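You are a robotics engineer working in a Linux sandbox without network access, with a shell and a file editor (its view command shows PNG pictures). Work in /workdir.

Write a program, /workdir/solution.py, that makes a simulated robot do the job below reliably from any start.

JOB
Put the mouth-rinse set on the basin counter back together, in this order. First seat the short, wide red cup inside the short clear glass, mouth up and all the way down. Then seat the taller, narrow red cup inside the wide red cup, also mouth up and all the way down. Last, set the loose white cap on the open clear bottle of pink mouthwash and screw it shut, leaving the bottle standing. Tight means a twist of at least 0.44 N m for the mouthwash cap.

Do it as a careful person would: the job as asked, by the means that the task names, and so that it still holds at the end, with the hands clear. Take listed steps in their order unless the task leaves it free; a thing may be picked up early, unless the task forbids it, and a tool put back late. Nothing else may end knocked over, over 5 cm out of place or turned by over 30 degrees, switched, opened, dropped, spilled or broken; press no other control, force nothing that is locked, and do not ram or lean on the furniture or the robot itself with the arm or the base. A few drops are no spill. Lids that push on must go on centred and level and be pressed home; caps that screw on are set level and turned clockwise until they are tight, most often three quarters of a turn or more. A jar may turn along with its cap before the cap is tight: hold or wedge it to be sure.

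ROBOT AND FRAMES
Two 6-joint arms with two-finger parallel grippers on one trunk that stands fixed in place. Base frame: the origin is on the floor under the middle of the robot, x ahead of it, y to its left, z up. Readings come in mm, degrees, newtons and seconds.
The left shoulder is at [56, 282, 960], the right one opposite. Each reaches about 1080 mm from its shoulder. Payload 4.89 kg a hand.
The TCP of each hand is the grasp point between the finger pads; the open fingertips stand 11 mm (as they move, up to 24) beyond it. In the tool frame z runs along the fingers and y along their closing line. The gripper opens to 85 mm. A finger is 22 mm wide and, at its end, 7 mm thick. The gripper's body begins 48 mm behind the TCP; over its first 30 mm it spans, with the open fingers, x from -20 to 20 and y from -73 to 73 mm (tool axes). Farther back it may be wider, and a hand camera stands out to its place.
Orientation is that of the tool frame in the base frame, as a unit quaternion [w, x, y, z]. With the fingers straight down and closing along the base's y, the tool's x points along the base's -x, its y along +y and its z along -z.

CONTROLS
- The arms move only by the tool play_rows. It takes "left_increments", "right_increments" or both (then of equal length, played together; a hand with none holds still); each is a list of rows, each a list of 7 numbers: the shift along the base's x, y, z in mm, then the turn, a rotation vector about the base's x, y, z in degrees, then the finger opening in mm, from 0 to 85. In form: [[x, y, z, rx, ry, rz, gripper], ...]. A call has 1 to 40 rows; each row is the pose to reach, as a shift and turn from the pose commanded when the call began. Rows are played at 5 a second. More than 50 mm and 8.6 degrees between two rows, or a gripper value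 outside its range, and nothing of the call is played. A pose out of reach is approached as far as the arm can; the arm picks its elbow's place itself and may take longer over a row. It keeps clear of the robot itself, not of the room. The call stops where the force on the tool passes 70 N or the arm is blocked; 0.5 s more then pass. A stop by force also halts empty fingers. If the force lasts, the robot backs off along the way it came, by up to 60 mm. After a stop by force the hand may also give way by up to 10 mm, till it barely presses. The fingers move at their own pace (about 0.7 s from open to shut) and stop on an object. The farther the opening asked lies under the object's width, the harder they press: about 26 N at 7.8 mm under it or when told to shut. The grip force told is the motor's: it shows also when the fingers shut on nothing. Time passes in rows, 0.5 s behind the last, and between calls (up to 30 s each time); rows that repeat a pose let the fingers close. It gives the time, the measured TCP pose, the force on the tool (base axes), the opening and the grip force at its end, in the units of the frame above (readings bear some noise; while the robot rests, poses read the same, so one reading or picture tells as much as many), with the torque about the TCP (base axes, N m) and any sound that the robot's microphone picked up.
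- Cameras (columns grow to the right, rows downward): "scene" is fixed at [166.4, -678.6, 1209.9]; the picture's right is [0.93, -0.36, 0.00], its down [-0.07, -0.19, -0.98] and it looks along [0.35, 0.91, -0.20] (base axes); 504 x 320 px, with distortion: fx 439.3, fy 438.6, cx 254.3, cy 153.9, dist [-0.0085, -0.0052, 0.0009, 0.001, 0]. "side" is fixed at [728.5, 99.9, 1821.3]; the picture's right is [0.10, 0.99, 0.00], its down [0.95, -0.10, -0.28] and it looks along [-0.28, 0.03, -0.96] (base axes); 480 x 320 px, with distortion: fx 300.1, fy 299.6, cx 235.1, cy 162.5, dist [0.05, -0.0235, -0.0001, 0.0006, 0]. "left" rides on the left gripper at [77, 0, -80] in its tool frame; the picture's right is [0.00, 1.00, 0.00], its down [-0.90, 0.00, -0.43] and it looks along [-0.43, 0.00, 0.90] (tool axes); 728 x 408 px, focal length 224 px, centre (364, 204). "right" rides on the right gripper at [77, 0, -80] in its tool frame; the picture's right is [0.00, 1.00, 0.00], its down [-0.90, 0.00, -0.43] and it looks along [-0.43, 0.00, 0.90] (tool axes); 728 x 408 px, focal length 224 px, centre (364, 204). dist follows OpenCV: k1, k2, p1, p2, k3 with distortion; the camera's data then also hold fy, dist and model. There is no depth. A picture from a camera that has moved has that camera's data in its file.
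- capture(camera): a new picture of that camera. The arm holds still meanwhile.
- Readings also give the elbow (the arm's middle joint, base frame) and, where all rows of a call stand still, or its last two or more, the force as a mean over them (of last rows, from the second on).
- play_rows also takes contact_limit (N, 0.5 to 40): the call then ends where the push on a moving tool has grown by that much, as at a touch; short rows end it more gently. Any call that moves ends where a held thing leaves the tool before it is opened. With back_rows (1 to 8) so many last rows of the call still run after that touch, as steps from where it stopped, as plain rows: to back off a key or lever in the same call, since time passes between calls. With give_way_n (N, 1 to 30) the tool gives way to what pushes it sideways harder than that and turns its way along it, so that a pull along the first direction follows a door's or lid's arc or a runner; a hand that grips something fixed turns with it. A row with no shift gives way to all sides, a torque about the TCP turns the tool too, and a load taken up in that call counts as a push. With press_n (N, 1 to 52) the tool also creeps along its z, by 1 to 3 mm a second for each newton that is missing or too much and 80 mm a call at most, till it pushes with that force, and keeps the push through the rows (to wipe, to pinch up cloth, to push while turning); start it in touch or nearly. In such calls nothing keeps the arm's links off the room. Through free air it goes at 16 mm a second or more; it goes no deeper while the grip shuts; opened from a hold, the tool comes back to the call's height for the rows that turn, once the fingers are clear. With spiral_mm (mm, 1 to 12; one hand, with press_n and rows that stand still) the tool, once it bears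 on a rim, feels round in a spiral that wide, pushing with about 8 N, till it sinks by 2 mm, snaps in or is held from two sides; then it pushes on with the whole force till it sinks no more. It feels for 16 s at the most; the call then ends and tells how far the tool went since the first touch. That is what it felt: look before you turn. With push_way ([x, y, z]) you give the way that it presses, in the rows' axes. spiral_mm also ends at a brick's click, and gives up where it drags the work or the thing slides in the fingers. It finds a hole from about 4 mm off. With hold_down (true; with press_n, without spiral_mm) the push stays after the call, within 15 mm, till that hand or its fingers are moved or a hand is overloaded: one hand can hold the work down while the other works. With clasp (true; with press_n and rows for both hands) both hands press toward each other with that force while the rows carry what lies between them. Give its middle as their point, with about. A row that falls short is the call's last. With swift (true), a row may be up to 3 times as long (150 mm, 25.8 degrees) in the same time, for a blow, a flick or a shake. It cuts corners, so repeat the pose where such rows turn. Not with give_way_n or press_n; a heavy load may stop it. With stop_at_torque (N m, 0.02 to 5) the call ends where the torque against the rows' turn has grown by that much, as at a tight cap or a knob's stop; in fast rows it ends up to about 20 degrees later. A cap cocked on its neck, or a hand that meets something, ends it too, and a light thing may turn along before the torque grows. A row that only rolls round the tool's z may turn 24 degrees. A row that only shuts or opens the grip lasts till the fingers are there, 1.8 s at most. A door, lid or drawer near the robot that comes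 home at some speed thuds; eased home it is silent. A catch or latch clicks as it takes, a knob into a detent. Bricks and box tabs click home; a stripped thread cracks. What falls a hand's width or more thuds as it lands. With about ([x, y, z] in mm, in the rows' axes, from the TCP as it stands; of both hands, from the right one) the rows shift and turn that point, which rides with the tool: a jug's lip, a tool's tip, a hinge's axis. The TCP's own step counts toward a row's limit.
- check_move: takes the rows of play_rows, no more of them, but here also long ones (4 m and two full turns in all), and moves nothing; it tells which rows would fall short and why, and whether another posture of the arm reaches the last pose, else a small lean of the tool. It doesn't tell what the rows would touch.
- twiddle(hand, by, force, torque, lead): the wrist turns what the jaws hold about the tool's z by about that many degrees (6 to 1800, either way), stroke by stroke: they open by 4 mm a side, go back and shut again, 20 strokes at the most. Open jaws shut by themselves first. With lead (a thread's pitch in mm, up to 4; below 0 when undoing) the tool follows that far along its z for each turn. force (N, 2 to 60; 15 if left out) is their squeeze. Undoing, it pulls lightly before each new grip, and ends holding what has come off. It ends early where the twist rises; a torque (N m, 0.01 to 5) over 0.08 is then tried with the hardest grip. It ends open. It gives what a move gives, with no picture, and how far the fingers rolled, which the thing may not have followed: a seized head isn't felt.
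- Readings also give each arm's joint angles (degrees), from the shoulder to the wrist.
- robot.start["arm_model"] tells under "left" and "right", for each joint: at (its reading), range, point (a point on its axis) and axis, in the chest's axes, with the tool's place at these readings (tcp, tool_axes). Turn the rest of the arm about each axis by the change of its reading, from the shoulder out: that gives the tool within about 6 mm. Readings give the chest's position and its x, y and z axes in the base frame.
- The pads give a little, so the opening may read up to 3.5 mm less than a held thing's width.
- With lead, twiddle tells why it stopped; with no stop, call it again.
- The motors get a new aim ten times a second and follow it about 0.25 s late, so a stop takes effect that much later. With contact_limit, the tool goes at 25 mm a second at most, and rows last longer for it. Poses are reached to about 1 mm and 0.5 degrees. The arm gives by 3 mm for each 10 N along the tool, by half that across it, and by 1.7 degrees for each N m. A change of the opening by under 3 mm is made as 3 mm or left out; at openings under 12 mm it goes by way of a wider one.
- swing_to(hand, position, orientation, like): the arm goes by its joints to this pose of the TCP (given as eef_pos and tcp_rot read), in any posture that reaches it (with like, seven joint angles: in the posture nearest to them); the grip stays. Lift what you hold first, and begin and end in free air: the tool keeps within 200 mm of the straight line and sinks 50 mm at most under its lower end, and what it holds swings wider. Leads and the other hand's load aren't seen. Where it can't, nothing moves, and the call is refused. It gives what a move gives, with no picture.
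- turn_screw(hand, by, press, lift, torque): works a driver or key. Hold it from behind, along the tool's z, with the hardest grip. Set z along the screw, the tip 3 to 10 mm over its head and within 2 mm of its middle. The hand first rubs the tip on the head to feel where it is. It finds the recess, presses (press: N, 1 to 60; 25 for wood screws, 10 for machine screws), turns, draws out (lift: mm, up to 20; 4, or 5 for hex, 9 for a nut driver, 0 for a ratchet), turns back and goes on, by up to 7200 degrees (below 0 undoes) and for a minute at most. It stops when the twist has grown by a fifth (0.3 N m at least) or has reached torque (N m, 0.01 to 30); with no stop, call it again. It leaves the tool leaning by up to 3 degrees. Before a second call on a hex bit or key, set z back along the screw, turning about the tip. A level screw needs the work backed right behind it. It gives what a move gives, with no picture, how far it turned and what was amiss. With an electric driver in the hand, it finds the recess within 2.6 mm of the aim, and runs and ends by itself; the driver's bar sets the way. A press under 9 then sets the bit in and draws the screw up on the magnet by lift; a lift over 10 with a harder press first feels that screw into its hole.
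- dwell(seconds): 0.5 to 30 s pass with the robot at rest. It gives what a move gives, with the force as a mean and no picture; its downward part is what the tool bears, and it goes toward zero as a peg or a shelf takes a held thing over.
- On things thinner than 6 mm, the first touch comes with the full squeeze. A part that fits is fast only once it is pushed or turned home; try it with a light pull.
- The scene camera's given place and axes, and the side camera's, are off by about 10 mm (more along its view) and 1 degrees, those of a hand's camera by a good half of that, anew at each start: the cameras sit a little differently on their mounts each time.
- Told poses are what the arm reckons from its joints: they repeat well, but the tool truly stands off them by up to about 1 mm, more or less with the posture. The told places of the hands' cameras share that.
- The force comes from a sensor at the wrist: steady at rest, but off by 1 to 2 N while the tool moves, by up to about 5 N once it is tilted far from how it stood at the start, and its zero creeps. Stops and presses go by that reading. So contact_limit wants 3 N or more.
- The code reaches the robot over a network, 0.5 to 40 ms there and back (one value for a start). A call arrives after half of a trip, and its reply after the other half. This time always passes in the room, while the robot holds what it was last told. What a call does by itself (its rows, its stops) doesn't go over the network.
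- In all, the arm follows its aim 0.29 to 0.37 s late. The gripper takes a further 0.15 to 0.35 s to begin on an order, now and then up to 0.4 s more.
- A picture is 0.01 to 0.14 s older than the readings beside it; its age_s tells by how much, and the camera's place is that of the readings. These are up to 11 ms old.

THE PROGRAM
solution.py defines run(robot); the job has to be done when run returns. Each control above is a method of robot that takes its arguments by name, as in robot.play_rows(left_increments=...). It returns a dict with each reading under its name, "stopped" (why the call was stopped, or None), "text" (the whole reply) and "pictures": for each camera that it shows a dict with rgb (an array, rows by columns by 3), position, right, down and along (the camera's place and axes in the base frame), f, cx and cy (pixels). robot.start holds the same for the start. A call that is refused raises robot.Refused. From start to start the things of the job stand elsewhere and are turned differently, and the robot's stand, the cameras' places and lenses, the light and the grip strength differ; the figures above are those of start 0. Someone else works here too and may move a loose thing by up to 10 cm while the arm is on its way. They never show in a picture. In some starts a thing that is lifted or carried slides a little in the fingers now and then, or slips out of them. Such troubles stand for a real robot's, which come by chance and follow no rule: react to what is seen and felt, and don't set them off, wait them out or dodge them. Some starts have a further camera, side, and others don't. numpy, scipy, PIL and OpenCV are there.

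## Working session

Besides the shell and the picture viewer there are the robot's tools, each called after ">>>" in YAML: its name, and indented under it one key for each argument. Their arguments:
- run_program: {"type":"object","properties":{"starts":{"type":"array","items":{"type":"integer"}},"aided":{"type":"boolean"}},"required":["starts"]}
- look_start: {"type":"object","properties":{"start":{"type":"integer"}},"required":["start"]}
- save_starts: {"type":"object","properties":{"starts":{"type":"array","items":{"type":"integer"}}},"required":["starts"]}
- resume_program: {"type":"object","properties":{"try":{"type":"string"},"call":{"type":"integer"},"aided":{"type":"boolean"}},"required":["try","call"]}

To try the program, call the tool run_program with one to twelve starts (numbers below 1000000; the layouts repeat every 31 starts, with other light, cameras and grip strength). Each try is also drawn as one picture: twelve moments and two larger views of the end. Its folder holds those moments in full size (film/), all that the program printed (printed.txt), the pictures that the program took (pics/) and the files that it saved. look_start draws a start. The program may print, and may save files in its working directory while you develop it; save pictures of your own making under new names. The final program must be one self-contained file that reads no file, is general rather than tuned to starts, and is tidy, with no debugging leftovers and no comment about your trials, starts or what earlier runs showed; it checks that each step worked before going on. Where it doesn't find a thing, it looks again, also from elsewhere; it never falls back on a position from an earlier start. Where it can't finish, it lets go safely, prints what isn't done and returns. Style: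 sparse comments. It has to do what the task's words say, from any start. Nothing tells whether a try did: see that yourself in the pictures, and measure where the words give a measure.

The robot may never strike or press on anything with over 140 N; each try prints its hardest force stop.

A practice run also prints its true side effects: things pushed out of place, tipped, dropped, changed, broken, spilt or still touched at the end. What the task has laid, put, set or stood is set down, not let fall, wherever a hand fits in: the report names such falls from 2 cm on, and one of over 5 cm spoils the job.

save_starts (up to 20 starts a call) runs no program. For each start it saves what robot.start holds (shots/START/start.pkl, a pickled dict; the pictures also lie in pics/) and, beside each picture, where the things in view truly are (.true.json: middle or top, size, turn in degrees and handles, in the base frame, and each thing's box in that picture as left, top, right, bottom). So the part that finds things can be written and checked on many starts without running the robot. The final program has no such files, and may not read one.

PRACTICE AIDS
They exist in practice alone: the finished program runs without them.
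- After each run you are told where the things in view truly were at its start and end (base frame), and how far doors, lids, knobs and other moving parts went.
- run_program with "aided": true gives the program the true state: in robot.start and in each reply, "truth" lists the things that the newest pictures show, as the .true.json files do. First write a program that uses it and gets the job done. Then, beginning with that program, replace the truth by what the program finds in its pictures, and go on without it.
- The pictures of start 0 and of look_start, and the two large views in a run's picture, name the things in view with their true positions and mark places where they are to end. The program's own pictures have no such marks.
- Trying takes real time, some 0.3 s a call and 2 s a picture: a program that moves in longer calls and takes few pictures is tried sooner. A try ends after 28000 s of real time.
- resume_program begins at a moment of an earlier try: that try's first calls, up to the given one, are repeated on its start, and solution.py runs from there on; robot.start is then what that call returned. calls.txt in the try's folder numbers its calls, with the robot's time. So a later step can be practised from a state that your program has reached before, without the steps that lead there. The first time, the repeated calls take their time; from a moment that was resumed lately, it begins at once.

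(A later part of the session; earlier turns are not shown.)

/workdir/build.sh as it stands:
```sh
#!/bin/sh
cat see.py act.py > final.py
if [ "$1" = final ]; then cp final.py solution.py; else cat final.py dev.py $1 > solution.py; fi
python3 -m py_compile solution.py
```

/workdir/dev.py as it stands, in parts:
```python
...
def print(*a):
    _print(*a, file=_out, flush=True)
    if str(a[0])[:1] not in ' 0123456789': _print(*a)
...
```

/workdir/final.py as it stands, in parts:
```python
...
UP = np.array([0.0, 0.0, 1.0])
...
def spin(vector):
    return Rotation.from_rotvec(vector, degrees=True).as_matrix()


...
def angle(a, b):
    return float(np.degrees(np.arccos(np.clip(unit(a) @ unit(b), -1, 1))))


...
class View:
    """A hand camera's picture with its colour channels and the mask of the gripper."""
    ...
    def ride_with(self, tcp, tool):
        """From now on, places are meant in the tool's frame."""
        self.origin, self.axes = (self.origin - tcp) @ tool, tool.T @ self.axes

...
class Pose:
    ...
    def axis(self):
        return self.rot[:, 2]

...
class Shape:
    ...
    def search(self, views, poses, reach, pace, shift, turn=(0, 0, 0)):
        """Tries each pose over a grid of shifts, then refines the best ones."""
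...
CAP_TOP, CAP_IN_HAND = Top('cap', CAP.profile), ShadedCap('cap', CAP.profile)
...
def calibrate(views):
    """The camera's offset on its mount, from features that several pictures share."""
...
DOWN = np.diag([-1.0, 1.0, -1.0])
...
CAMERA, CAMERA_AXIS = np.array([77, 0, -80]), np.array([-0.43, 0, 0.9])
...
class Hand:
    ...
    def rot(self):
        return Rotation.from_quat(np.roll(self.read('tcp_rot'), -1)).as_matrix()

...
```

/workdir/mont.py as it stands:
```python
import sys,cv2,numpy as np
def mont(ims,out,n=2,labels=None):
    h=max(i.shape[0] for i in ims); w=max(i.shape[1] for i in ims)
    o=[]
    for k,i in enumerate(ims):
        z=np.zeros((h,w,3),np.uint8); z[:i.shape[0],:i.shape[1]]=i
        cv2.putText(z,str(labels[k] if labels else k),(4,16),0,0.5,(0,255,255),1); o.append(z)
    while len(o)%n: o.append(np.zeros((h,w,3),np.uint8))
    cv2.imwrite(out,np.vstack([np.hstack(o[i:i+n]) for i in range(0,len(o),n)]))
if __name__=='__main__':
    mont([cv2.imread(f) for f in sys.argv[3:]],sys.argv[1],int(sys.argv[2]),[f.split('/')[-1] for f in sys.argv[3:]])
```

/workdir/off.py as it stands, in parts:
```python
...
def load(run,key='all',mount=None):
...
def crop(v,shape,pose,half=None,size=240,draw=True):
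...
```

```bash
cd /workdir && python3 - <<'E'
import cv2, numpy as np, json
d='runs/033_start28/pics/'
names=['103','105','110','115','118','125','127','129']
ims=[]
for n in names:
    im=cv2.imread(d+n+'_right.png')
    j=json.load(open(d+n+'_right.json'))
    print(n,{k:j[k] for k in j if k in('position','age_s')})
    cv2.putText(im,n,(5,25),0,0.8,(0,255,255),2)
    ims.append(im)
cv2.imwrite('v/s28.png',np.vstack([np.hstack(ims[i:i+2]) for i in range(0,8,2)]))
E
cat runs/033_start28/printed.txt
```

```text
103 {'position': [277.3, 128.7, 1035.1], 'age_s': 0.027}
105 {'position': [275.8, 129.2, 981.4], 'age_s': 0.047}
110 {'position': [275.3, 129.8, 929.8], 'age_s': 0.027}
115 {'position': [613.1, 25.0, 1151.1], 'age_s': 0.041}
118 {'position': [675.8, -43.9, 1126.6], 'age_s': 0.036}
125 {'position': [669.1, 65.9, 1150.8], 'age_s': 0.028}
127 {'position': [633.3, 3.3, 1144.5], 'age_s': 0.036}
129 {'position': [680.2, -67.4, 1151.5], 'age_s': 0.034}
Looking again, since the cap does not sit right.
Stopped, since the cap is lost. Not done: shut the bottle, check the cups.
```

View /workdir/v/s28.png

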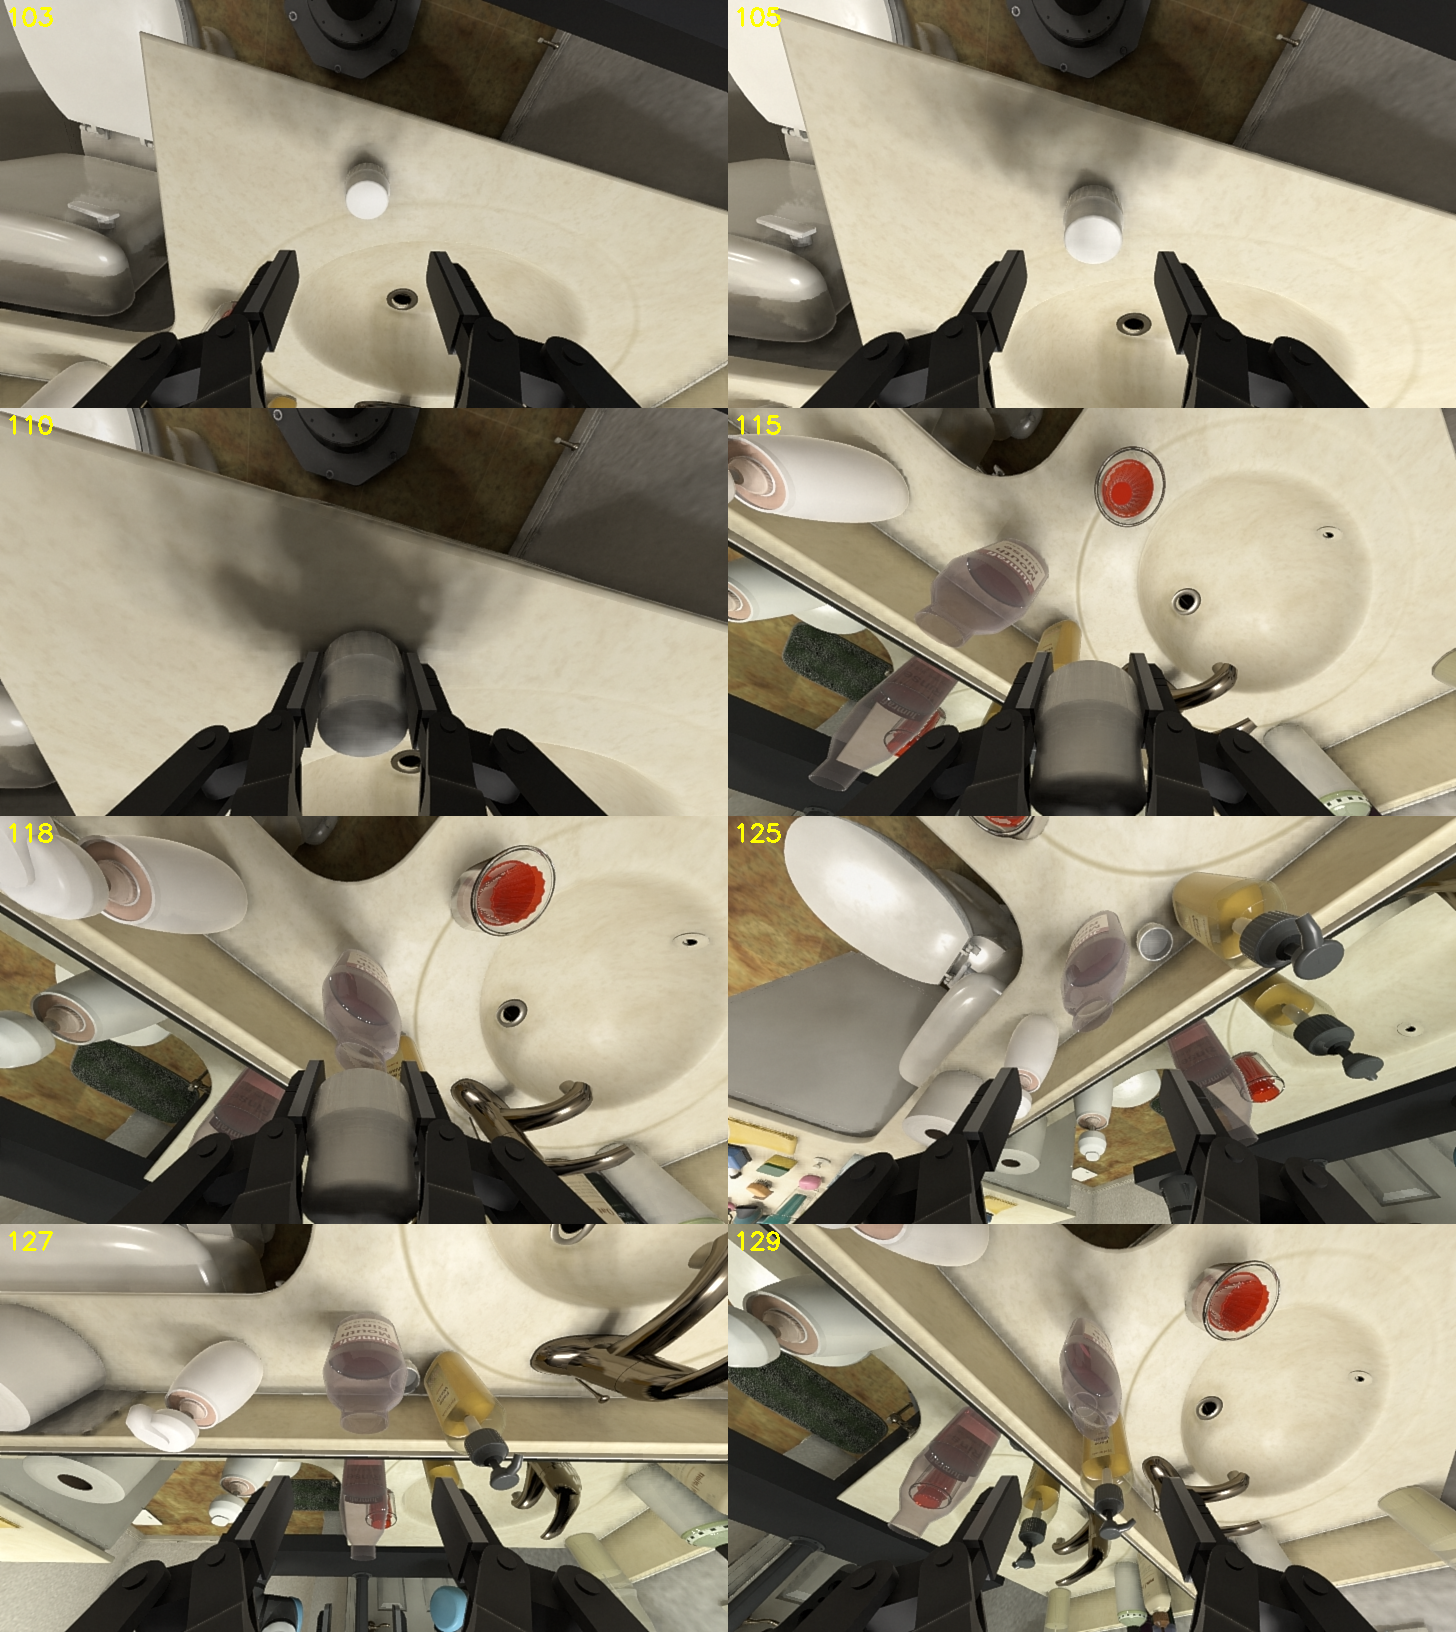

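```bash
cd /workdir && cat off.py && cat dev.py && cat runs/033_start28/pics/115_right.json
```

```text
import pickle, numpy as np, cv2, time
from see import *
from mont import mont
np.set_printoptions(precision=1,suppress=True,linewidth=170)
NAMES={'wide rinse cup':WIDE,'tall rinse cup':TALL,'short glass':GLASS,'mouthwash cap':CAP,'mouthwash bottle':BOTTLE}
R9=[f'009_start{s}' for s in (0,2,3,6,10,14,17,19)]; R13=['013_start1','013_start3','013_start35']
def load(run,key='all',mount=None):
    L=pickle.load(open(f'runs/{run}/log.pkl','rb'))
    if mount is None: mount=pickle.load(open('cal.pkl','rb'))[run][key]
    V=[];T={}
    for e in L:
        r=e[3]; w,x,y,z=r[e[1]+'_tcp_rot']; R=Rotation.from_quat([x,y,z,w]).as_matrix(); p=np.array(r[e[1]+'_eef_pos'])
        v=View(e[2],p,R,r[e[1]+'_opening'],mount); v.tag=e[0]; v.tcp=p; v.tool=R
        T.update({t['name']:t for t in e[4] or []}); v.truth=dict(T); V.append(v)
    return V
def crop(v,shape,pose,half=None,size=240,draw=True):
    half=half or max(shape.height*0.75,shape.radius*2)
    c=v.project(pose.centre); k=size/(2*half*v.scale(pose.centre))
    M=np.array([[k,0,size/2-k*c[0]],[0,k,size/2-k*c[1]]])
    im=cv2.warpAffine(np.ascontiguousarray(v.rgb[...,::-1]),M,(size,size),flags=cv2.INTER_CUBIC)
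    if draw:
        P,N,O=shape.contour((v.origin-pose.centre)@pose.rot)
        for u,o in zip(v.project(pose.centre+P@pose.rot.T)@M[:,:2].T+M[:,2],O):
            cv2.circle(im,(int(round(u[0])),int(round(u[1]))),1,(0,255,0) if o else (0,200,255),-1)
    return im
import re
def loadrun(run):
    import glob
    d=glob.glob(f'runs/{run}*')[0]
    V=load(d[5:],mount=np.zeros(6))
    import final
    n=[v for v in V if 'survey' in v.tag]
    mount=final.calibrate(n) if n else np.zeros(6)
    for v in V: v.correct(mount)
    return V
def tpose(v,name):
    t=v.truth[name]; return Pose(t['centre'])


# ---- development logging only ----
import pickle, traceback, time as _time
np.set_printoptions(precision=1, suppress=True, linewidth=200)
_LOG, _T, _CTX = [], {}, []
_NAMES = {WIDE: 'wide rinse cup', TALL: 'tall rinse cup', GLASS: 'short glass', CAP: 'mouthwash cap', BOTTLE: 'mouthwash bottle'}
class _Spy:
    def __init__(s, robot): s.r = robot; s.start = robot.start; s.Refused = robot.Refused; s.last = dict(robot.start); s.n = 0; s.inner = None
    def __getattr__(s, name):
        if name == 'job': raise AttributeError
        def call(**kw):
            r = getattr(s.r, name)(**kw); s.n += 1
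            _T.update({t['name']: t for t in r.get('truth') or []})
            if name == 'capture':
                _LOG.append(('/'.join(_CTX[-2:]), kw['camera'], r['pictures'][kw['camera']], {k: v for k, v in s.last.items() if k not in ('pictures', 'truth', 'arm_model')}, r.get('truth')))
            else:
                s.last.update(r); side = 'left' if 'left_increments' in kw or kw.get('hand') == 'left' else 'right'
                h = s.job.right if hasattr(s, 'job') else None
                if h and h.load and _NAMES[h.load] in [t['name'] for t in r.get('truth') or []]:
                    t = _T[_NAMES[h.load]]; w, x, y, z = r['right_tcp_rot']
                    inner = (np.array(t['centre']) - r['right_eef_pos']) @ Rotation.from_quat([x, y, z, w]).as_matrix()
                    if s.inner is not None and np.linalg.norm(inner - s.inner) > 2.2: print(f'  SLID [{s.n}]', s.inner, inner, 'tilt', t['tilt'])
                    s.inner = inner
                else: s.inner = None
                extra = [l for l in r['text'].split('\n') if l.startswith('heard')]
                if r['stopped'] or extra or 'stop_at_torque' in kw or _CTX[-1:] == ['tighten'] or 'contact_limit' in kw:
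                    c, o = _T.get('mouthwash cap'), _T.get('mouthwash bottle')
                    more = (c['centre'], c['tilt'], c['yaw'], o['centre'], o['tilt'], o['yaw']) if c and o and _CTX[-1] in ('tighten', 'set_cap', 'hold_bottle') else ''
                    print(f"   [{s.n}] {side[0]}", r[side + '_eef_pos'], 'F', r[side + '_wrist_force'], 'Tz', r[side + '_torque'][2], 'op', r['right_opening'], r['left_opening'], (r['stopped'] or '')[11:75], *extra, *more)
            return r
        return call
def _wrap(name):
    f = getattr(Job, name)
    def g(self, *a, **k):
        _CTX.append(name); spy = self.right.robot; spy.job = self; res = '!'
        try:
            res = f(self, *a, **k); return res
        finally:
            _CTX.pop()
            shapes = [x for x in a[:1] if isinstance(x, Shape)] or {'survey': list(self.things), 'measure_bottle': [BOTTLE], 'tighten': [CAP], 'capped': [CAP]}.get(name, [])
            out = []
            for x in shapes:
                x = x if x in self.things else GLASS; p = self.things.get(x); t = _T.get(_NAMES[x])
                if p: out.append(f"{x.name} {p.centre} t{p.tilt:.0f} s{p.score:.2f}" + (f" err {p.centre - t['centre']} t{t['tilt']}" if t else ''))
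            if name == 'follow_load' and self.right.load:
                x = self.right.load; p = self.right.carried(); t = _T.get(_NAMES[x])
                out.append(f"{self.right.inner.centre} t{p.tilt:.0f}" + (f" err {p.centre - t['centre']} t{t['tilt']}" if t else ''))
            if name == 'survey': out.append(f'level {self.level} mount {self.right.mount}')
            if name == 'reach_for': out.append(f'yaw {heading(self.right.rot[:, 1]) - 90:.0f} lean {angle(self.right.rot[:, 2], -UP):.0f}')
            print(f"{spy.last['time']:.0f}s [{spy.n}] #{len(_LOG)} {' ' * len(_CTX)}{name}", res if isinstance(res, (bool, np.bool_, str, float)) else '', ' | '.join(out))
    setattr(Job, name, g)
for _n in 'survey find inspect in_place reach_for stand_up put_down nest follow_load capped seated measure_bottle set_cap hold_bottle tighten withdraw'.split():
    if hasattr(Job, _n): _wrap(_n)
_run = run
_out = open('dev.txt', 'w')
_print = print
def print(*a):
    _print(*a, file=_out, flush=True)
    if str(a[0])[:1] not in ' 0123456789': _print(*a)
def run(robot):
    try: _run(_Spy(robot))
    finally: pickle.dump(_LOG, open('log.pkl', 'wb'))
{"position": [613.1, 25.0, 1151.1], "right": [-0.6774, 0.7357, 0.0042], "down": [0.6655, 0.6104, 0.4296], "along": [0.3135, 0.2937, -0.903], "f": 223.8, "cx": 364.0, "cy": 204.0, "age_s": 0.041}
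```

```bash
cd /workdir && grep -h "follow_load" runs/*/dev.txt | awk '{print}' | grep -v "29\.\|30\.\|38\.\|39\.\|37\.\|28\." | sed 's/.*follow_load//' | awk '{print}' | grep -v " t0 err .* t[012]$" | head -60; ls runs | wc -l
```

```text
  [0.4 0.5 6.1] t5 err [-0.2 -0.2 -1.8] t2
  [ 2.6 -0.4  4.1] t4 err [-2.7 -0.3  1.2] t1
 ! 
 ! 
 ! 
 ! 
 ! 
 ! 
 ! 
 ! 
 ! 
 ! 
 ! 
 ! 
 ! 
 ! 
  [-0.   0.   7.1] t1 err [-0.2 -0.8 -0.4] t1
116
```

```bash
cd /workdir && ./build.sh && grep -h "SLID" runs/*/dev.txt | wc -l && grep "SLID" runs/*/dev.txt | cut -c1-140
```

```text
48
runs/020_start0/dev.txt:  SLID [165] [-2.   1.3  9.8] [0.6 0.4 8.2] tilt 2
runs/020_start0/dev.txt:  SLID [326] [ 1.6  1.1 23.2] [ 6.3  0.7 21.2] tilt 85
runs/020_start0/dev.txt:  SLID [344] [-1.   0.5 10.2] [1.5 0.2 8.2] tilt 2
runs/020_start0/dev.txt:  SLID [450] [-0.9  0.6  5.8] [3.9 0.5 5.4] tilt 22
runs/020_start0/dev.txt:  SLID [451] [3.9 0.5 5.4] [7.  0.4 4.7] tilt 23
runs/020_start5/dev.txt:  SLID [163] [  4.4   4.5 266.8] [-191.3    0.3  414.5] tilt 81
runs/020_start5/dev.txt:  SLID [164] [-191.3    0.3  414.5] [-216.2   -0.9  371.3] tilt 81
runs/020_start5/dev.txt:  SLID [165] [-216.2   -0.9  371.3] [-245.7   -1.8  319.2] tilt 81
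runs/020_start5/dev.txt:  SLID [207] [ 6.1 -1.2 17.2] [ 5.9  1.1 17.3] tilt 79
runs/021_start0/dev.txt:  SLID [116] [0.3 0.  6.5] [0.2 0.3 3.5] tilt 0
runs/021_start4/dev.txt:  SLID [117] [1.  1.7 6.4] [1.1 0.6 1.3] tilt 0
runs/021_start7/dev.txt:  SLID [124] [-0.6  0.5  5.9] [-96.5  87.1 201.6] tilt 115
runs/022_start11/dev.txt:  SLID [102] [-2.4 -0.4  6. ] [-1.7 -0.   3.7] tilt 0
runs/022_start13/dev.txt:  SLID [90] [-0.6 -0.5  5.9] [-1.   0.2 -1.8] tilt 0
runs/022_start16/dev.txt:  SLID [90] [-1.5  0.5  7.4] [-0.9  0.   3.9] tilt 0
runs/022_start5/dev.txt:  SLID [90] [0.5 0.4 5.4] [0.2 0.8 2.3] tilt 0
runs/022_start5/dev.txt:  SLID [97] [-0.   1.   1.8] [-0.7  1.2 -2.2] tilt 1
runs/023_start31/dev.txt:  SLID [92] [0.  0.1 5.1] [ 57.9  78.4 114.4] tilt 0
runs/023_start32/dev.txt:  SLID [96] [-0.9  0.6  5.1] [192.4 -24.  142.9] tilt 129
runs/023_start34/dev.txt:  SLID [90] [ 0.2 -0.6  6.2] [-203.5  148.   233.2] tilt 108
runs/023_start39/dev.txt:  SLID [101] [-0.7 -0.4  5.7] [-163.1  181.2  229.5] tilt 100
runs/023_start40/dev.txt:  SLID [133] [-0.9  0.2  6.2] [ 88.1 135.4 114.6] tilt 0
runs/023_start41/dev.txt:  SLID [101] [-0.8  0.5  7. ] [ 14.5 -93.2 115. ] tilt 99
runs/023_start42/dev.txt:  SLID [135] [-1.8 -0.3  5. ] [  1.2   0.3 149.7] tilt 0
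runs/023_start45/dev.txt:  SLID [121] [0.8 0.9 7. ] [  83.1 -106.9  217.1] tilt 99
runs/023_start50/dev.txt:  SLID [157] [-0.4 -0.2  6.1] [ 8.7 37.7 44.8] tilt 41
runs/023_start50/dev.txt:  SLID [262] [-0.6  0.2  5.2] [ 0.6 -0.4  0.2] tilt 1
runs/026_start62/dev.txt:  SLID [88] [-0.3  0.3  5.8] [-137.3  130.   232.8] tilt 107
runs/026_start63/dev.txt:  SLID [123] [-1.3  0.2  4.9] [  -0.9 -116.4  115.1] tilt 180
runs/026_start64/dev.txt:  SLID [103] [0.1 0.  5.2] [102.4 196.9 114.9] tilt 180
runs/026_start65/dev.txt:  SLID [89] [-1.1  0.1  6. ] [  0.7  -6.4 114.5] tilt 0
runs/026_start68/dev.txt:  SLID [90] [0.8 0.1 4.9] [  0.1  -0.5 113.3] tilt 0
runs/026_start70/dev.txt:  SLID [102] [-0.7 -0.4  4.9] [-0.8 -0.2  2.3] tilt 1
runs/026_start70/dev.txt:  SLID [103] [-0.8 -0.2  2.3] [-54.5  28.1 201.3] tilt 85
runs/026_start72/dev.txt:  SLID [101] [-0.5 -0.1  4.5] [-150.    61.7  234.2] tilt 95
runs/026_start72/dev.txt:  SLID [128] [-1.3 -0.   7.8] [ 17.  -21.2  29.7] tilt 172
runs/026_start76/dev.txt:  SLID [90] [-0.1  0.   6.1] [ 13.6   2.3 113.1] tilt 0
runs/026_start78/dev.txt:  SLID [90] [-1.1  0.   7.3] [-108.7  103.   217.5] tilt 98
runs/030_start101/dev.txt:  SLID [103] [-0.7 -0.2  4.9] [-0.7 -0.4  0.7] tilt 0
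runs/030_start109/dev.txt:  SLID [93] [-0.5 -0.1  5.1] [-0.1 -0.2  0.2] tilt 0
runs/030_start112/dev.txt:  SLID [94] [-0.4 -0.5  6.1] [-0.8 -0.   3.5] tilt 0
runs/031_start102/dev.txt:  SLID [60] [-0.7 -0.3 37.3] [ 51.1   5.5 149.5] tilt 84
runs/031_start102/dev.txt:  SLID [96] [-0.2 -0.2  8.8] [ 1.4 -0.3  7.2] tilt 0
runs/031_start104/dev.txt:  SLID [28] [ 0.5 -0.1 27.5] [ 96.6 -17.5 124.2] tilt 85
runs/031_start107/dev.txt:  SLID [55] [-0.2 -0.1 37.9] [ 12.  142.  144.7] tilt 84
runs/031_start107/dev.txt:  SLID [91] [-0.5  0.1 30.3] [-1.8  5.3 50.2] tilt 85
runs/031_start99/dev.txt:  SLID [28] [ 0.2  0.4 28.7] [ 41.4 -12.9 125.4] tilt 0
runs/031_start99/dev.txt:  SLID [128] [-0.5  0.3  4.1] [-1.2 -0.3 -1.3] tilt 1
```

>>> run_program:
  starts: [28]
  aided: true

```text
start 28: the program ran to its end; ended at 273 s after 166 calls; force stops 0; side effects: none; picture: runs/034_start28/film.png
truly, at the start (base frame, mm): wide rinse cup middle [358.0, -6.0, 849.0], turned 120.0 degrees; cup glass top [577.0, 43.0, 829.0], turned -163.0 degrees; tall rinse cup middle [667.0, 5.0, 858.0], turned 109.0 degrees; rinse cup top [358.0, -6.0, 828.0], turned 120.0 degrees; mouthwash bottle middle [730.0, 4.0, 922.0], turned -90.0 degrees; face wash pump middle [783.0, 120.0, 1021.0], slid to -0.0 (shut 0.0, open 8.0); foam soap pump middle [773.0, -182.0, 980.0], slid to -0.0 (shut 0.0, open 7.0); faucet lever middle [740.0, 325.0, 928.0], turned to -0.0 degrees (shut 0.0, open 28.0); face wash pump collar middle [787.0, 119.0, 989.0], turned -18.0 degrees; foam soap pump collar middle [776.0, -179.0, 949.0], turned -90.0 degrees; sprayer head middle [367.0, 671.0, 1083.0], turned -128.0 degrees; mouthwash cap middle [350.0, 150.0, 844.0], turned -90.0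 degrees; short glass middle [577.0, 43.0, 857.0], turned -163.0 degrees; hand soap pump middle [656.0, 616.0, 1024.0], slid to -0.0 (shut 0.0, open 14.0); faucet temperature swivel middle [757.0, 325.0, 899.0], turned to -0.0 degrees (shut -45.0, open 45.0)
truly, at the end (base frame, mm): wide rinse cup middle [577.0, 43.0, 854.0], turned 120.0 degrees; cup glass top [577.0, 43.0, 829.0], turned -163.0 degrees; tall rinse cup middle [579.0, 42.0, 867.0], turned 63.0 degrees; rinse cup top [577.0, 43.0, 833.0], turned 120.0 degrees; mouthwash bottle middle [732.0, 6.0, 922.0], turned -90.0 degrees; towel ring top [246.0, 691.0, 1147.0], turned -90.0 degrees; sprayer head middle [367.0, 671.0, 1083.0], turned -128.0 degrees; mouthwash cap middle [732.0, 6.0, 1028.0], turned 40.0 degrees; short glass middle [577.0, 43.0, 857.0], turned -163.0 degrees; foam soap pump middle [773.0, -182.0, 980.0], slid to -0.0 (shut 0.0, open 7.0); ribbed fingertip towel middle [249.0, 691.0, 1071.0], its own corners [[177.0, 695.0, 980.0], [318.0, 690.0, 986.0], [317.0, 703.0, 985.0], [175.0, 701.0, 984.0]], 12% lying open; bathroom cleaner trigger middle [384.0, 691.0, 1075.0], turned to -0.0 degrees (shut 0.0, open 20.0); foam soap pump collar middle [776.0, -179.0, 949.0], turned -90.0 degrees; foam soap dispenser middle [776.0, -179.0, 883.0], turned -90.0 degrees; face wash pump middle [783.0, 120.0, 1021.0], slid to -0.0 (shut 0.0, open 8.0)
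truly, parts that move: face wash pump slides from 0 (shut) to 8 (open) mm: -0 at the start, -0 to -0 on the way, -0 at the end; foam soap pump slides from 0 (shut) to 7 (open) mm: -0 at the start, -0 to -0 on the way, -0 at the end; faucet lever turns from 0 (shut) to 28 (open) degrees: -0 at the start, -0 to -0 on the way, -0 at the end; hand soap pump slides from 0 (shut) to 14 (open) mm: -0 at the start, -0 to -0 on the way, -0 at the end; faucet temperature swivel turns from -45 (shut) to 45 (open) degrees: -0 at the start, -0 to -0 on the way, -0 at the end; bathroom cleaner trigger turns from 0 (shut) to 20 (open) degrees: -0 at the start, -0 to -0 on the way, -0 at the end; paper holder arm turns from 0 (shut) to 90 (open) degrees: 0 at the start, 0 to 0 on the way, 0 at the end; drain lift rod slides from 0 (shut) to 22 (open) mm: -0 at the start, -0 to -0 on the way, -0 at the end
The cap is shut with 0.63 N m.
```

```bash
cd /workdir && cat > p28.py <<'E'
def run(robot):
    readings = dict(robot.start)
    h = Hand(robot, readings, 'right'); h.grip = 0
    print('start', readings['time'], h.pos, h.opening, readings.get('right_grip_force'))
    r = robot.capture(camera='right')
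    for t in r['truth']:
        if t['name'] in ('mouthwash cap', 'mouthwash bottle'):
            print(t)
            print((np.array(t['centre']) - h.pos) @ h.rot, 'tool tilt', angle(h.rot[:, 2], -UP))
    import pickle
    pickle.dump((r['pictures']['right'], h.pos, h.rot, h.opening, r['truth']), open('p.pkl', 'wb'))
E
cat final.py p28.py > solution.py
```

```text
(no output)
```

>>> resume_program:
  try: "033_start28"
  call: 91
  aided: true

```text
start 28: the program ran to its end; ended at 141 s after 1 calls; force stops 0; side effects: mouthwash/cap is still touched; picture: runs/035_start28/film.png
truly, at the start (base frame, mm): wide rinse cup middle [358.0, -6.0, 849.0], turned 120.0 degrees; cup glass top [577.0, 43.0, 829.0], turned -163.0 degrees; tall rinse cup middle [667.0, 5.0, 858.0], turned 109.0 degrees; rinse cup top [358.0, -6.0, 828.0], turned 120.0 degrees; mouthwash bottle middle [730.0, 4.0, 922.0], turned -90.0 degrees; face wash pump middle [783.0, 120.0, 1021.0], slid to -0.0 (shut 0.0, open 8.0); foam soap pump middle [773.0, -182.0, 980.0], slid to -0.0 (shut 0.0, open 7.0); faucet lever middle [740.0, 325.0, 928.0], turned to -0.0 degrees (shut 0.0, open 28.0); face wash pump collar middle [787.0, 119.0, 989.0], turned -18.0 degrees; foam soap pump collar middle [776.0, -179.0, 949.0], turned -90.0 degrees; sprayer head middle [367.0, 671.0, 1083.0], turned -128.0 degrees; mouthwash cap middle [350.0, 150.0, 844.0], turned -90.0 degrees; short glass middle [577.0, 43.0, 857.0], turned -163.0 degrees; hand soap pump middle [656.0, 616.0, 1024.0], slid to -0.0 (shut 0.0, open 14.0); faucet temperature swivel middle [757.0, 325.0, 899.0], turned to -0.0 degrees (shut -45.0, open 45.0)
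truly, at the end (base frame, mm): wide rinse cup middle [578.0, 42.0, 854.0], turned 120.0 degrees; cup glass top [577.0, 43.0, 829.0], turned -163.0 degrees; tall rinse cup middle [580.0, 42.0, 867.0], turned 64.0 degrees; rinse cup top [578.0, 42.0, 833.0], turned 120.0 degrees; mouthwash bottle middle [730.0, 4.0, 922.0], turned -90.0 degrees; mouthwash cap middle [350.0, 150.0, 845.0], turned -90.0 degrees; short glass middle [577.0, 43.0, 857.0], turned -163.0 degrees; towel ring top [246.0, 691.0, 1147.0], turned -90.0 degrees; sprayer head middle [367.0, 671.0, 1083.0], turned -128.0 degrees; ribbed fingertip towel middle [249.0, 691.0, 1071.0], its own corners [[177.0, 695.0, 980.0], [318.0, 690.0, 986.0], [317.0, 703.0, 985.0], [175.0, 701.0, 984.0]], 12% lying open; bathroom cleaner trigger middle [384.0, 691.0, 1075.0], turned to -0.0 degrees (shut 0.0, open 20.0); faucet lever middle [740.0, 325.0, 928.0], turned to -0.0 degrees (shut 0.0, open 28.0); face wash bottle middle [787.0, 119.0, 905.0], turned -18.0 degrees; faucet temperature swivel middle [757.0, 325.0, 899.0], turned to -0.0 degrees (shut -45.0, open 45.0)
truly, parts that move: face wash pump slides from 0 (shut) to 8 (open) mm: -0 at the start, -0 to -0 on the way, -0 at the end; foam soap pump slides from 0 (shut) to 7 (open) mm: -0 at the start, -0 to -0 on the way, -0 at the end; faucet lever turns from 0 (shut) to 28 (open) degrees: -0 at the start, -0 to -0 on the way, -0 at the end; hand soap pump slides from 0 (shut) to 14 (open) mm: -0 at the start, -0 to -0 on the way, -0 at the end; faucet temperature swivel turns from -45 (shut) to 45 (open) degrees: -0 at the start, -0 to -0 on the way, -0 at the end; bathroom cleaner trigger turns from 0 (shut) to 20 (open) degrees: -0 at the start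, -0 to -0 on the way, -0 at the end
start 140.7 [349.5 150.1 850.2] 41.2 27.9
{'name': 'mouthwash bottle', 'centre': [730.0, 4.0, 922.0], 'size': [78.0, 45.0, 197.0], 'yaw': -90.0, 'tilt': 0, 'foot_top_z': [824.0, 1021.0]}
[-331.025868   -237.32452302  -73.34606663] tool tilt 0.45827548029990567
{'name': 'mouthwash cap', 'centre': [350.0, 150.0, 845.0], 'size': [42.0, 41.0, 40.0], 'yaw': -90.0, 'tilt': 1, 'foot_top_z': [824.0, 865.0]}
[-0.45291785 -0.26488669  5.19852868] tool tilt 0.45827548029990567
```

>>> resume_program:
  try: "033_start28"
  call: 96
  aided: true

```text
start 28: the program ran to its end; ended at 148 s after 1 calls; force stops 0; side effects: mouthwash/cap is still touched; picture: runs/036_start28/film.png
truly, at the start (base frame, mm): wide rinse cup middle [358.0, -6.0, 849.0], turned 120.0 degrees; cup glass top [577.0, 43.0, 829.0], turned -163.0 degrees; tall rinse cup middle [667.0, 5.0, 858.0], turned 109.0 degrees; rinse cup top [358.0, -6.0, 828.0], turned 120.0 degrees; mouthwash bottle middle [730.0, 4.0, 922.0], turned -90.0 degrees; face wash pump middle [783.0, 120.0, 1021.0], slid to -0.0 (shut 0.0, open 8.0); foam soap pump middle [773.0, -182.0, 980.0], slid to -0.0 (shut 0.0, open 7.0); faucet lever middle [740.0, 325.0, 928.0], turned to -0.0 degrees (shut 0.0, open 28.0); face wash pump collar middle [787.0, 119.0, 989.0], turned -18.0 degrees; foam soap pump collar middle [776.0, -179.0, 949.0], turned -90.0 degrees; sprayer head middle [367.0, 671.0, 1083.0], turned -128.0 degrees; mouthwash cap middle [350.0, 150.0, 844.0], turned -90.0 degrees; short glass middle [577.0, 43.0, 857.0], turned -163.0 degrees; hand soap pump middle [656.0, 616.0, 1024.0], slid to -0.0 (shut 0.0, open 14.0); faucet temperature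 swivel middle [757.0, 325.0, 899.0], turned to -0.0 degrees (shut -45.0, open 45.0)
truly, at the end (base frame, mm): wide rinse cup middle [578.0, 42.0, 854.0], turned 120.0 degrees; cup glass top [577.0, 43.0, 829.0], turned -163.0 degrees; tall rinse cup middle [580.0, 42.0, 867.0], turned 64.0 degrees; rinse cup top [578.0, 42.0, 833.0], turned 120.0 degrees; mouthwash bottle middle [730.0, 4.0, 922.0], turned -90.0 degrees; mouthwash cap middle [670.0, 78.0, 1071.0], turned -61.0 degrees; face wash pump middle [783.0, 120.0, 1021.0], slid to -0.0 (shut 0.0, open 8.0); face wash pump collar middle [787.0, 119.0, 989.0], turned -18.0 degrees; face wash bottle middle [787.0, 119.0, 905.0], turned -18.0 degrees; short glass middle [577.0, 43.0, 857.0], turned -163.0 degrees; towel ring top [246.0, 691.0, 1147.0], turned -90.0 degrees; foam soap pump middle [773.0, -182.0, 980.0], slid to -0.0 (shut 0.0, open 7.0); faucet lever middle [740.0, 325.0, 928.0], turned to -0.0 degrees (shut 0.0, open 28.0); foam soap pump collar middle [776.0, -179.0, 949.0], turned -90.0 degrees; faucet temperature swivel middle [757.0, 325.0, 899.0], turned to -0.0 degrees (shut -45.0, open 45.0); sprayer head middle [367.0, 671.0, 1083.0], turned -128.0 degrees
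truly, parts that move: face wash pump slides from 0 (shut) to 8 (open) mm: -0 at the start, -0 to -0 on the way, -0 at the end; foam soap pump slides from 0 (shut) to 7 (open) mm: -0 at the start, -0 to -0 on the way, -0 at the end; faucet lever turns from 0 (shut) to 28 (open) degrees: -0 at the start, -0 to -0 on the way, -0 at the end; hand soap pump slides from 0 (shut) to 14 (open) mm: -0 at the start, -0 to -0 on the way, -0 at the end; faucet temperature swivel turns from -45 (shut) to 45 (open) degrees: -0 at the start, -0 to -0 on the way, -0 at the end; bathroom cleaner trigger turns from 0 (shut) to 20 (open) degrees: -0 at the start, -0 to -0 on the way, -0 at the end; drain lift rod slides from 0 (shut) to 22 (open) mm: -0 at the start, -0 to -0 on the way, -0 at the end
start 148.0 [ 669.6   77.1 1071.5] 40.8 27.9
{'name': 'mouthwash bottle', 'centre': [730.0, 4.0, 922.0], 'size': [78.0, 45.0, 197.0], 'yaw': -90.0, 'tilt': 0, 'foot_top_z': [824.0, 1021.0]}
[  5.00064034 -95.6377251  148.89741144] tool tilt 0.3623160566254589
{'name': 'mouthwash cap', 'centre': [670.0, 78.0, 1071.0], 'size': [42.0, 41.0, 40.0], 'yaw': -61.0, 'tilt': 1, 'foot_top_z': [1050.0, 1091.0]}
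[-0.90319841  0.38919605  0.50275149] tool tilt 0.3623160566254589
```

>>> resume_program:
  try: "033_start28"
  call: 100
  aided: true

```text
start 28: the program ran to its end; ended at 153 s after 1 calls; force stops 0; side effects: mouthwash/cap is still touched; picture: runs/037_start28/film.png
truly, at the start (base frame, mm): wide rinse cup middle [358.0, -6.0, 849.0], turned 120.0 degrees; cup glass top [577.0, 43.0, 829.0], turned -163.0 degrees; tall rinse cup middle [667.0, 5.0, 858.0], turned 109.0 degrees; rinse cup top [358.0, -6.0, 828.0], turned 120.0 degrees; mouthwash bottle middle [730.0, 4.0, 922.0], turned -90.0 degrees; face wash pump middle [783.0, 120.0, 1021.0], slid to -0.0 (shut 0.0, open 8.0); foam soap pump middle [773.0, -182.0, 980.0], slid to -0.0 (shut 0.0, open 7.0); faucet lever middle [740.0, 325.0, 928.0], turned to -0.0 degrees (shut 0.0, open 28.0); face wash pump collar middle [787.0, 119.0, 989.0], turned -18.0 degrees; foam soap pump collar middle [776.0, -179.0, 949.0], turned -90.0 degrees; sprayer head middle [367.0, 671.0, 1083.0], turned -128.0 degrees; mouthwash cap middle [350.0, 150.0, 844.0], turned -90.0 degrees; short glass middle [577.0, 43.0, 857.0], turned -163.0 degrees; hand soap pump middle [656.0, 616.0, 1024.0], slid to -0.0 (shut 0.0, open 14.0); faucet temperature swivel middle [757.0, 325.0, 899.0], turned to -0.0 degrees (shut -45.0, open 45.0)
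truly, at the end (base frame, mm): wide rinse cup middle [578.0, 42.0, 854.0], turned 120.0 degrees; cup glass top [577.0, 43.0, 829.0], turned -163.0 degrees; tall rinse cup middle [580.0, 42.0, 867.0], turned 64.0 degrees; rinse cup top [578.0, 42.0, 833.0], turned 120.0 degrees; mouthwash bottle middle [730.0, 4.0, 922.0], turned -90.0 degrees; mouthwash cap middle [734.0, 9.0, 1041.0], turned -61.0 degrees; face wash pump middle [783.0, 120.0, 1021.0], slid to -0.0 (shut 0.0, open 8.0); face wash pump collar middle [787.0, 119.0, 989.0], turned -18.0 degrees; face wash bottle middle [787.0, 119.0, 905.0], turned -18.0 degrees; foam soap pump middle [773.0, -182.0, 980.0], slid to -0.0 (shut 0.0, open 7.0); foam soap pump collar middle [776.0, -179.0, 949.0], turned -90.0 degrees; short glass middle [577.0, 43.0, 857.0], turned -163.0 degrees; foam soap dispenser middle [776.0, -179.0, 883.0], turned -90.0 degrees; towel ring top [246.0, 691.0, 1147.0], turned -90.0 degrees; sprayer head middle [367.0, 671.0, 1083.0], turned -128.0 degrees; faucet lever middle [740.0, 325.0, 928.0], turned to -0.0 degrees (shut 0.0, open 28.0)
truly, parts that move: face wash pump slides from 0 (shut) to 8 (open) mm: -0 at the start, -0 to -0 on the way, -0 at the end; foam soap pump slides from 0 (shut) to 7 (open) mm: -0 at the start, -0 to -0 on the way, -0 at the end; faucet lever turns from 0 (shut) to 28 (open) degrees: -0 at the start, -0 to -0 on the way, -0 at the end; hand soap pump slides from 0 (shut) to 14 (open) mm: -0 at the start, -0 to -0 on the way, -0 at the end; faucet temperature swivel turns from -45 (shut) to 45 (open) degrees: -0 at the start, -0 to -0 on the way, -0 at the end
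start 152.6 [ 733.2    8.9 1042.2] 40.8 27.9
{'name': 'mouthwash bottle', 'centre': [730.0, 4.0, 922.0], 'size': [78.0, 45.0, 197.0], 'yaw': -90.0, 'tilt': 0, 'foot_top_z': [824.0, 1021.0]}
[  5.4849707   -2.2911396  120.19548983] tool tilt 0.41309868294283625
{'name': 'mouthwash cap', 'centre': [734.0, 9.0, 1041.0], 'size': [42.0, 41.0, 40.0], 'yaw': -61.0, 'tilt': 1, 'foot_top_z': [1020.0, 1062.0]}
[-0.65874495 -0.4758706   1.19565976] tool tilt 0.41309868294283625
```

```bash
cd /workdir && ls runs/036_start28 runs/036_start28/pics runs/035_start28/pics && python3 - <<'E'
import cv2, numpy as np, pickle
d='runs/033_start28/pics/'
a=[cv2.imread(d+n+'_right.png') for n in ('110','115','118')]
b=[pickle.load(open(f'runs/{r}_start28/p.pkl','rb'))[0]['rgb'][...,::-1] for r in ('035','036','037')]
f=lambda im: cv2.resize(np.ascontiguousarray(im[190:408,255:475]),None,fx=2,fy=2,interpolation=cv2.INTER_CUBIC)
cv2.imwrite('v/s28b.png',np.vstack([np.hstack([f(i) for i in a]),np.hstack([f(i) for i in b])]))
E
```

```text
runs/035_start28/pics:
111_right.json
111_right.png
112_right.json
112_right.png

runs/036_start28:
calls.txt
film
film.png
p.pkl
pics
printed.txt
solution.py

runs/036_start28/pics:
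118_right.json
118_right.png
119_right.json
119_right.png
```

View /workdir/v/s28b.png

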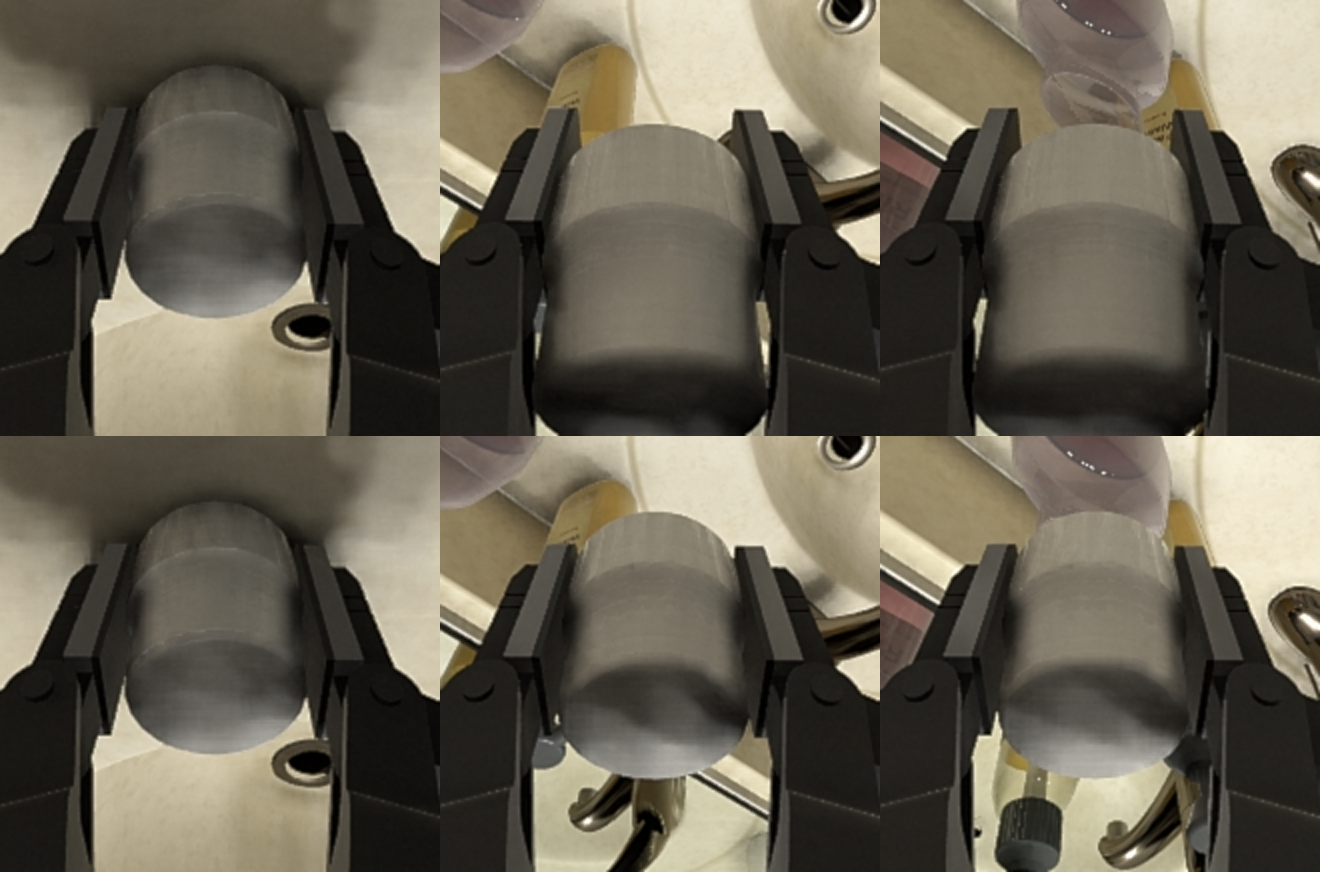

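```bash
cd /workdir && cat > t29.py <<'E'
import json, pickle, cv2, numpy as np, time
import final as F
from final import *
from off import crop
def view(path, opening=40.8):
    j=json.load(open(path+'.json')); j['rgb']=cv2.imread(path+'.png')[...,::-1].copy()
    cam=np.array([j['right'],j['down'],j['along']]).T
    local=np.array([[0,1,0],[-0.9026,0,-0.4305],[-0.4305,0,0.9026]]).T
    tool=cam@local.T; tcp=np.array(j['position'])-tool@CAMERA
    return j,tcp,tool,opening
if __name__=='__main__':
    d='runs/033_start28/pics/'
    sw=[View(*view(d+f'{n}_right',85),np.zeros(6)) for n in ('003','006','008','010','013','015','018','020')]
    mount=calibrate(sw); print(mount)
    out=[]
    for n in ('110','115','118'):
        a=view(d+n+'_right'); v=View(*a,mount); v.ride_with(a[1],a[2])
        base=Pose([0,0,5.],DOWN)
        p0=CAP_IN_HAND.search([v],[base],(8,0,12),2,(1.5,.5,1.5),(0,3,0))
        t=time.time()
        p=CAP_IN_HAND.search([v],[Pose([0,0,0.],spin([0,k,0])@DOWN) for k in (-30,-20,-10,0,10,20,30)],(14,0,30),2,(1.5,.5,1.5),(0,3,0))
        print(n,'narrow',p0.centre,p0.axis.round(2),round(p0.score,2),'wide',p.centre,p.axis.round(2),round(p.score,2),time.time()-t)
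        out.append(np.vstack([crop(v,CAP_IN_HAND,q,half=50,size=400) for q in (p0,p)]))
    cv2.imwrite('v/s28c.png',np.hstack(out))
E
python3 t29.py
```

```text
[ 0.5 -3.5  9.1  0.  -0.3 -0.6]
110 narrow [-1.2 -0.4  7.5] [-0.  0. -1.] 0.81 wide [ 9.9 -0.2 -0.3] [ 0.4  0.  -0.9] 0.81 0.14620423316955566
115 narrow [ 6.7 -0.2 -6.9] [-0.1  0.  -1. ] 0.49 wide [-6.3 -0.  -9.9] [-0.2  0.  -1. ] 0.7 0.11892938613891602
118 narrow [ 6.7 -0.7 -6.6] [-0.1  0.  -1. ] 0.48 wide [ -4.   -0.2 -12.7] [-0.1  0.  -1. ] 0.71 0.12196469306945801
```

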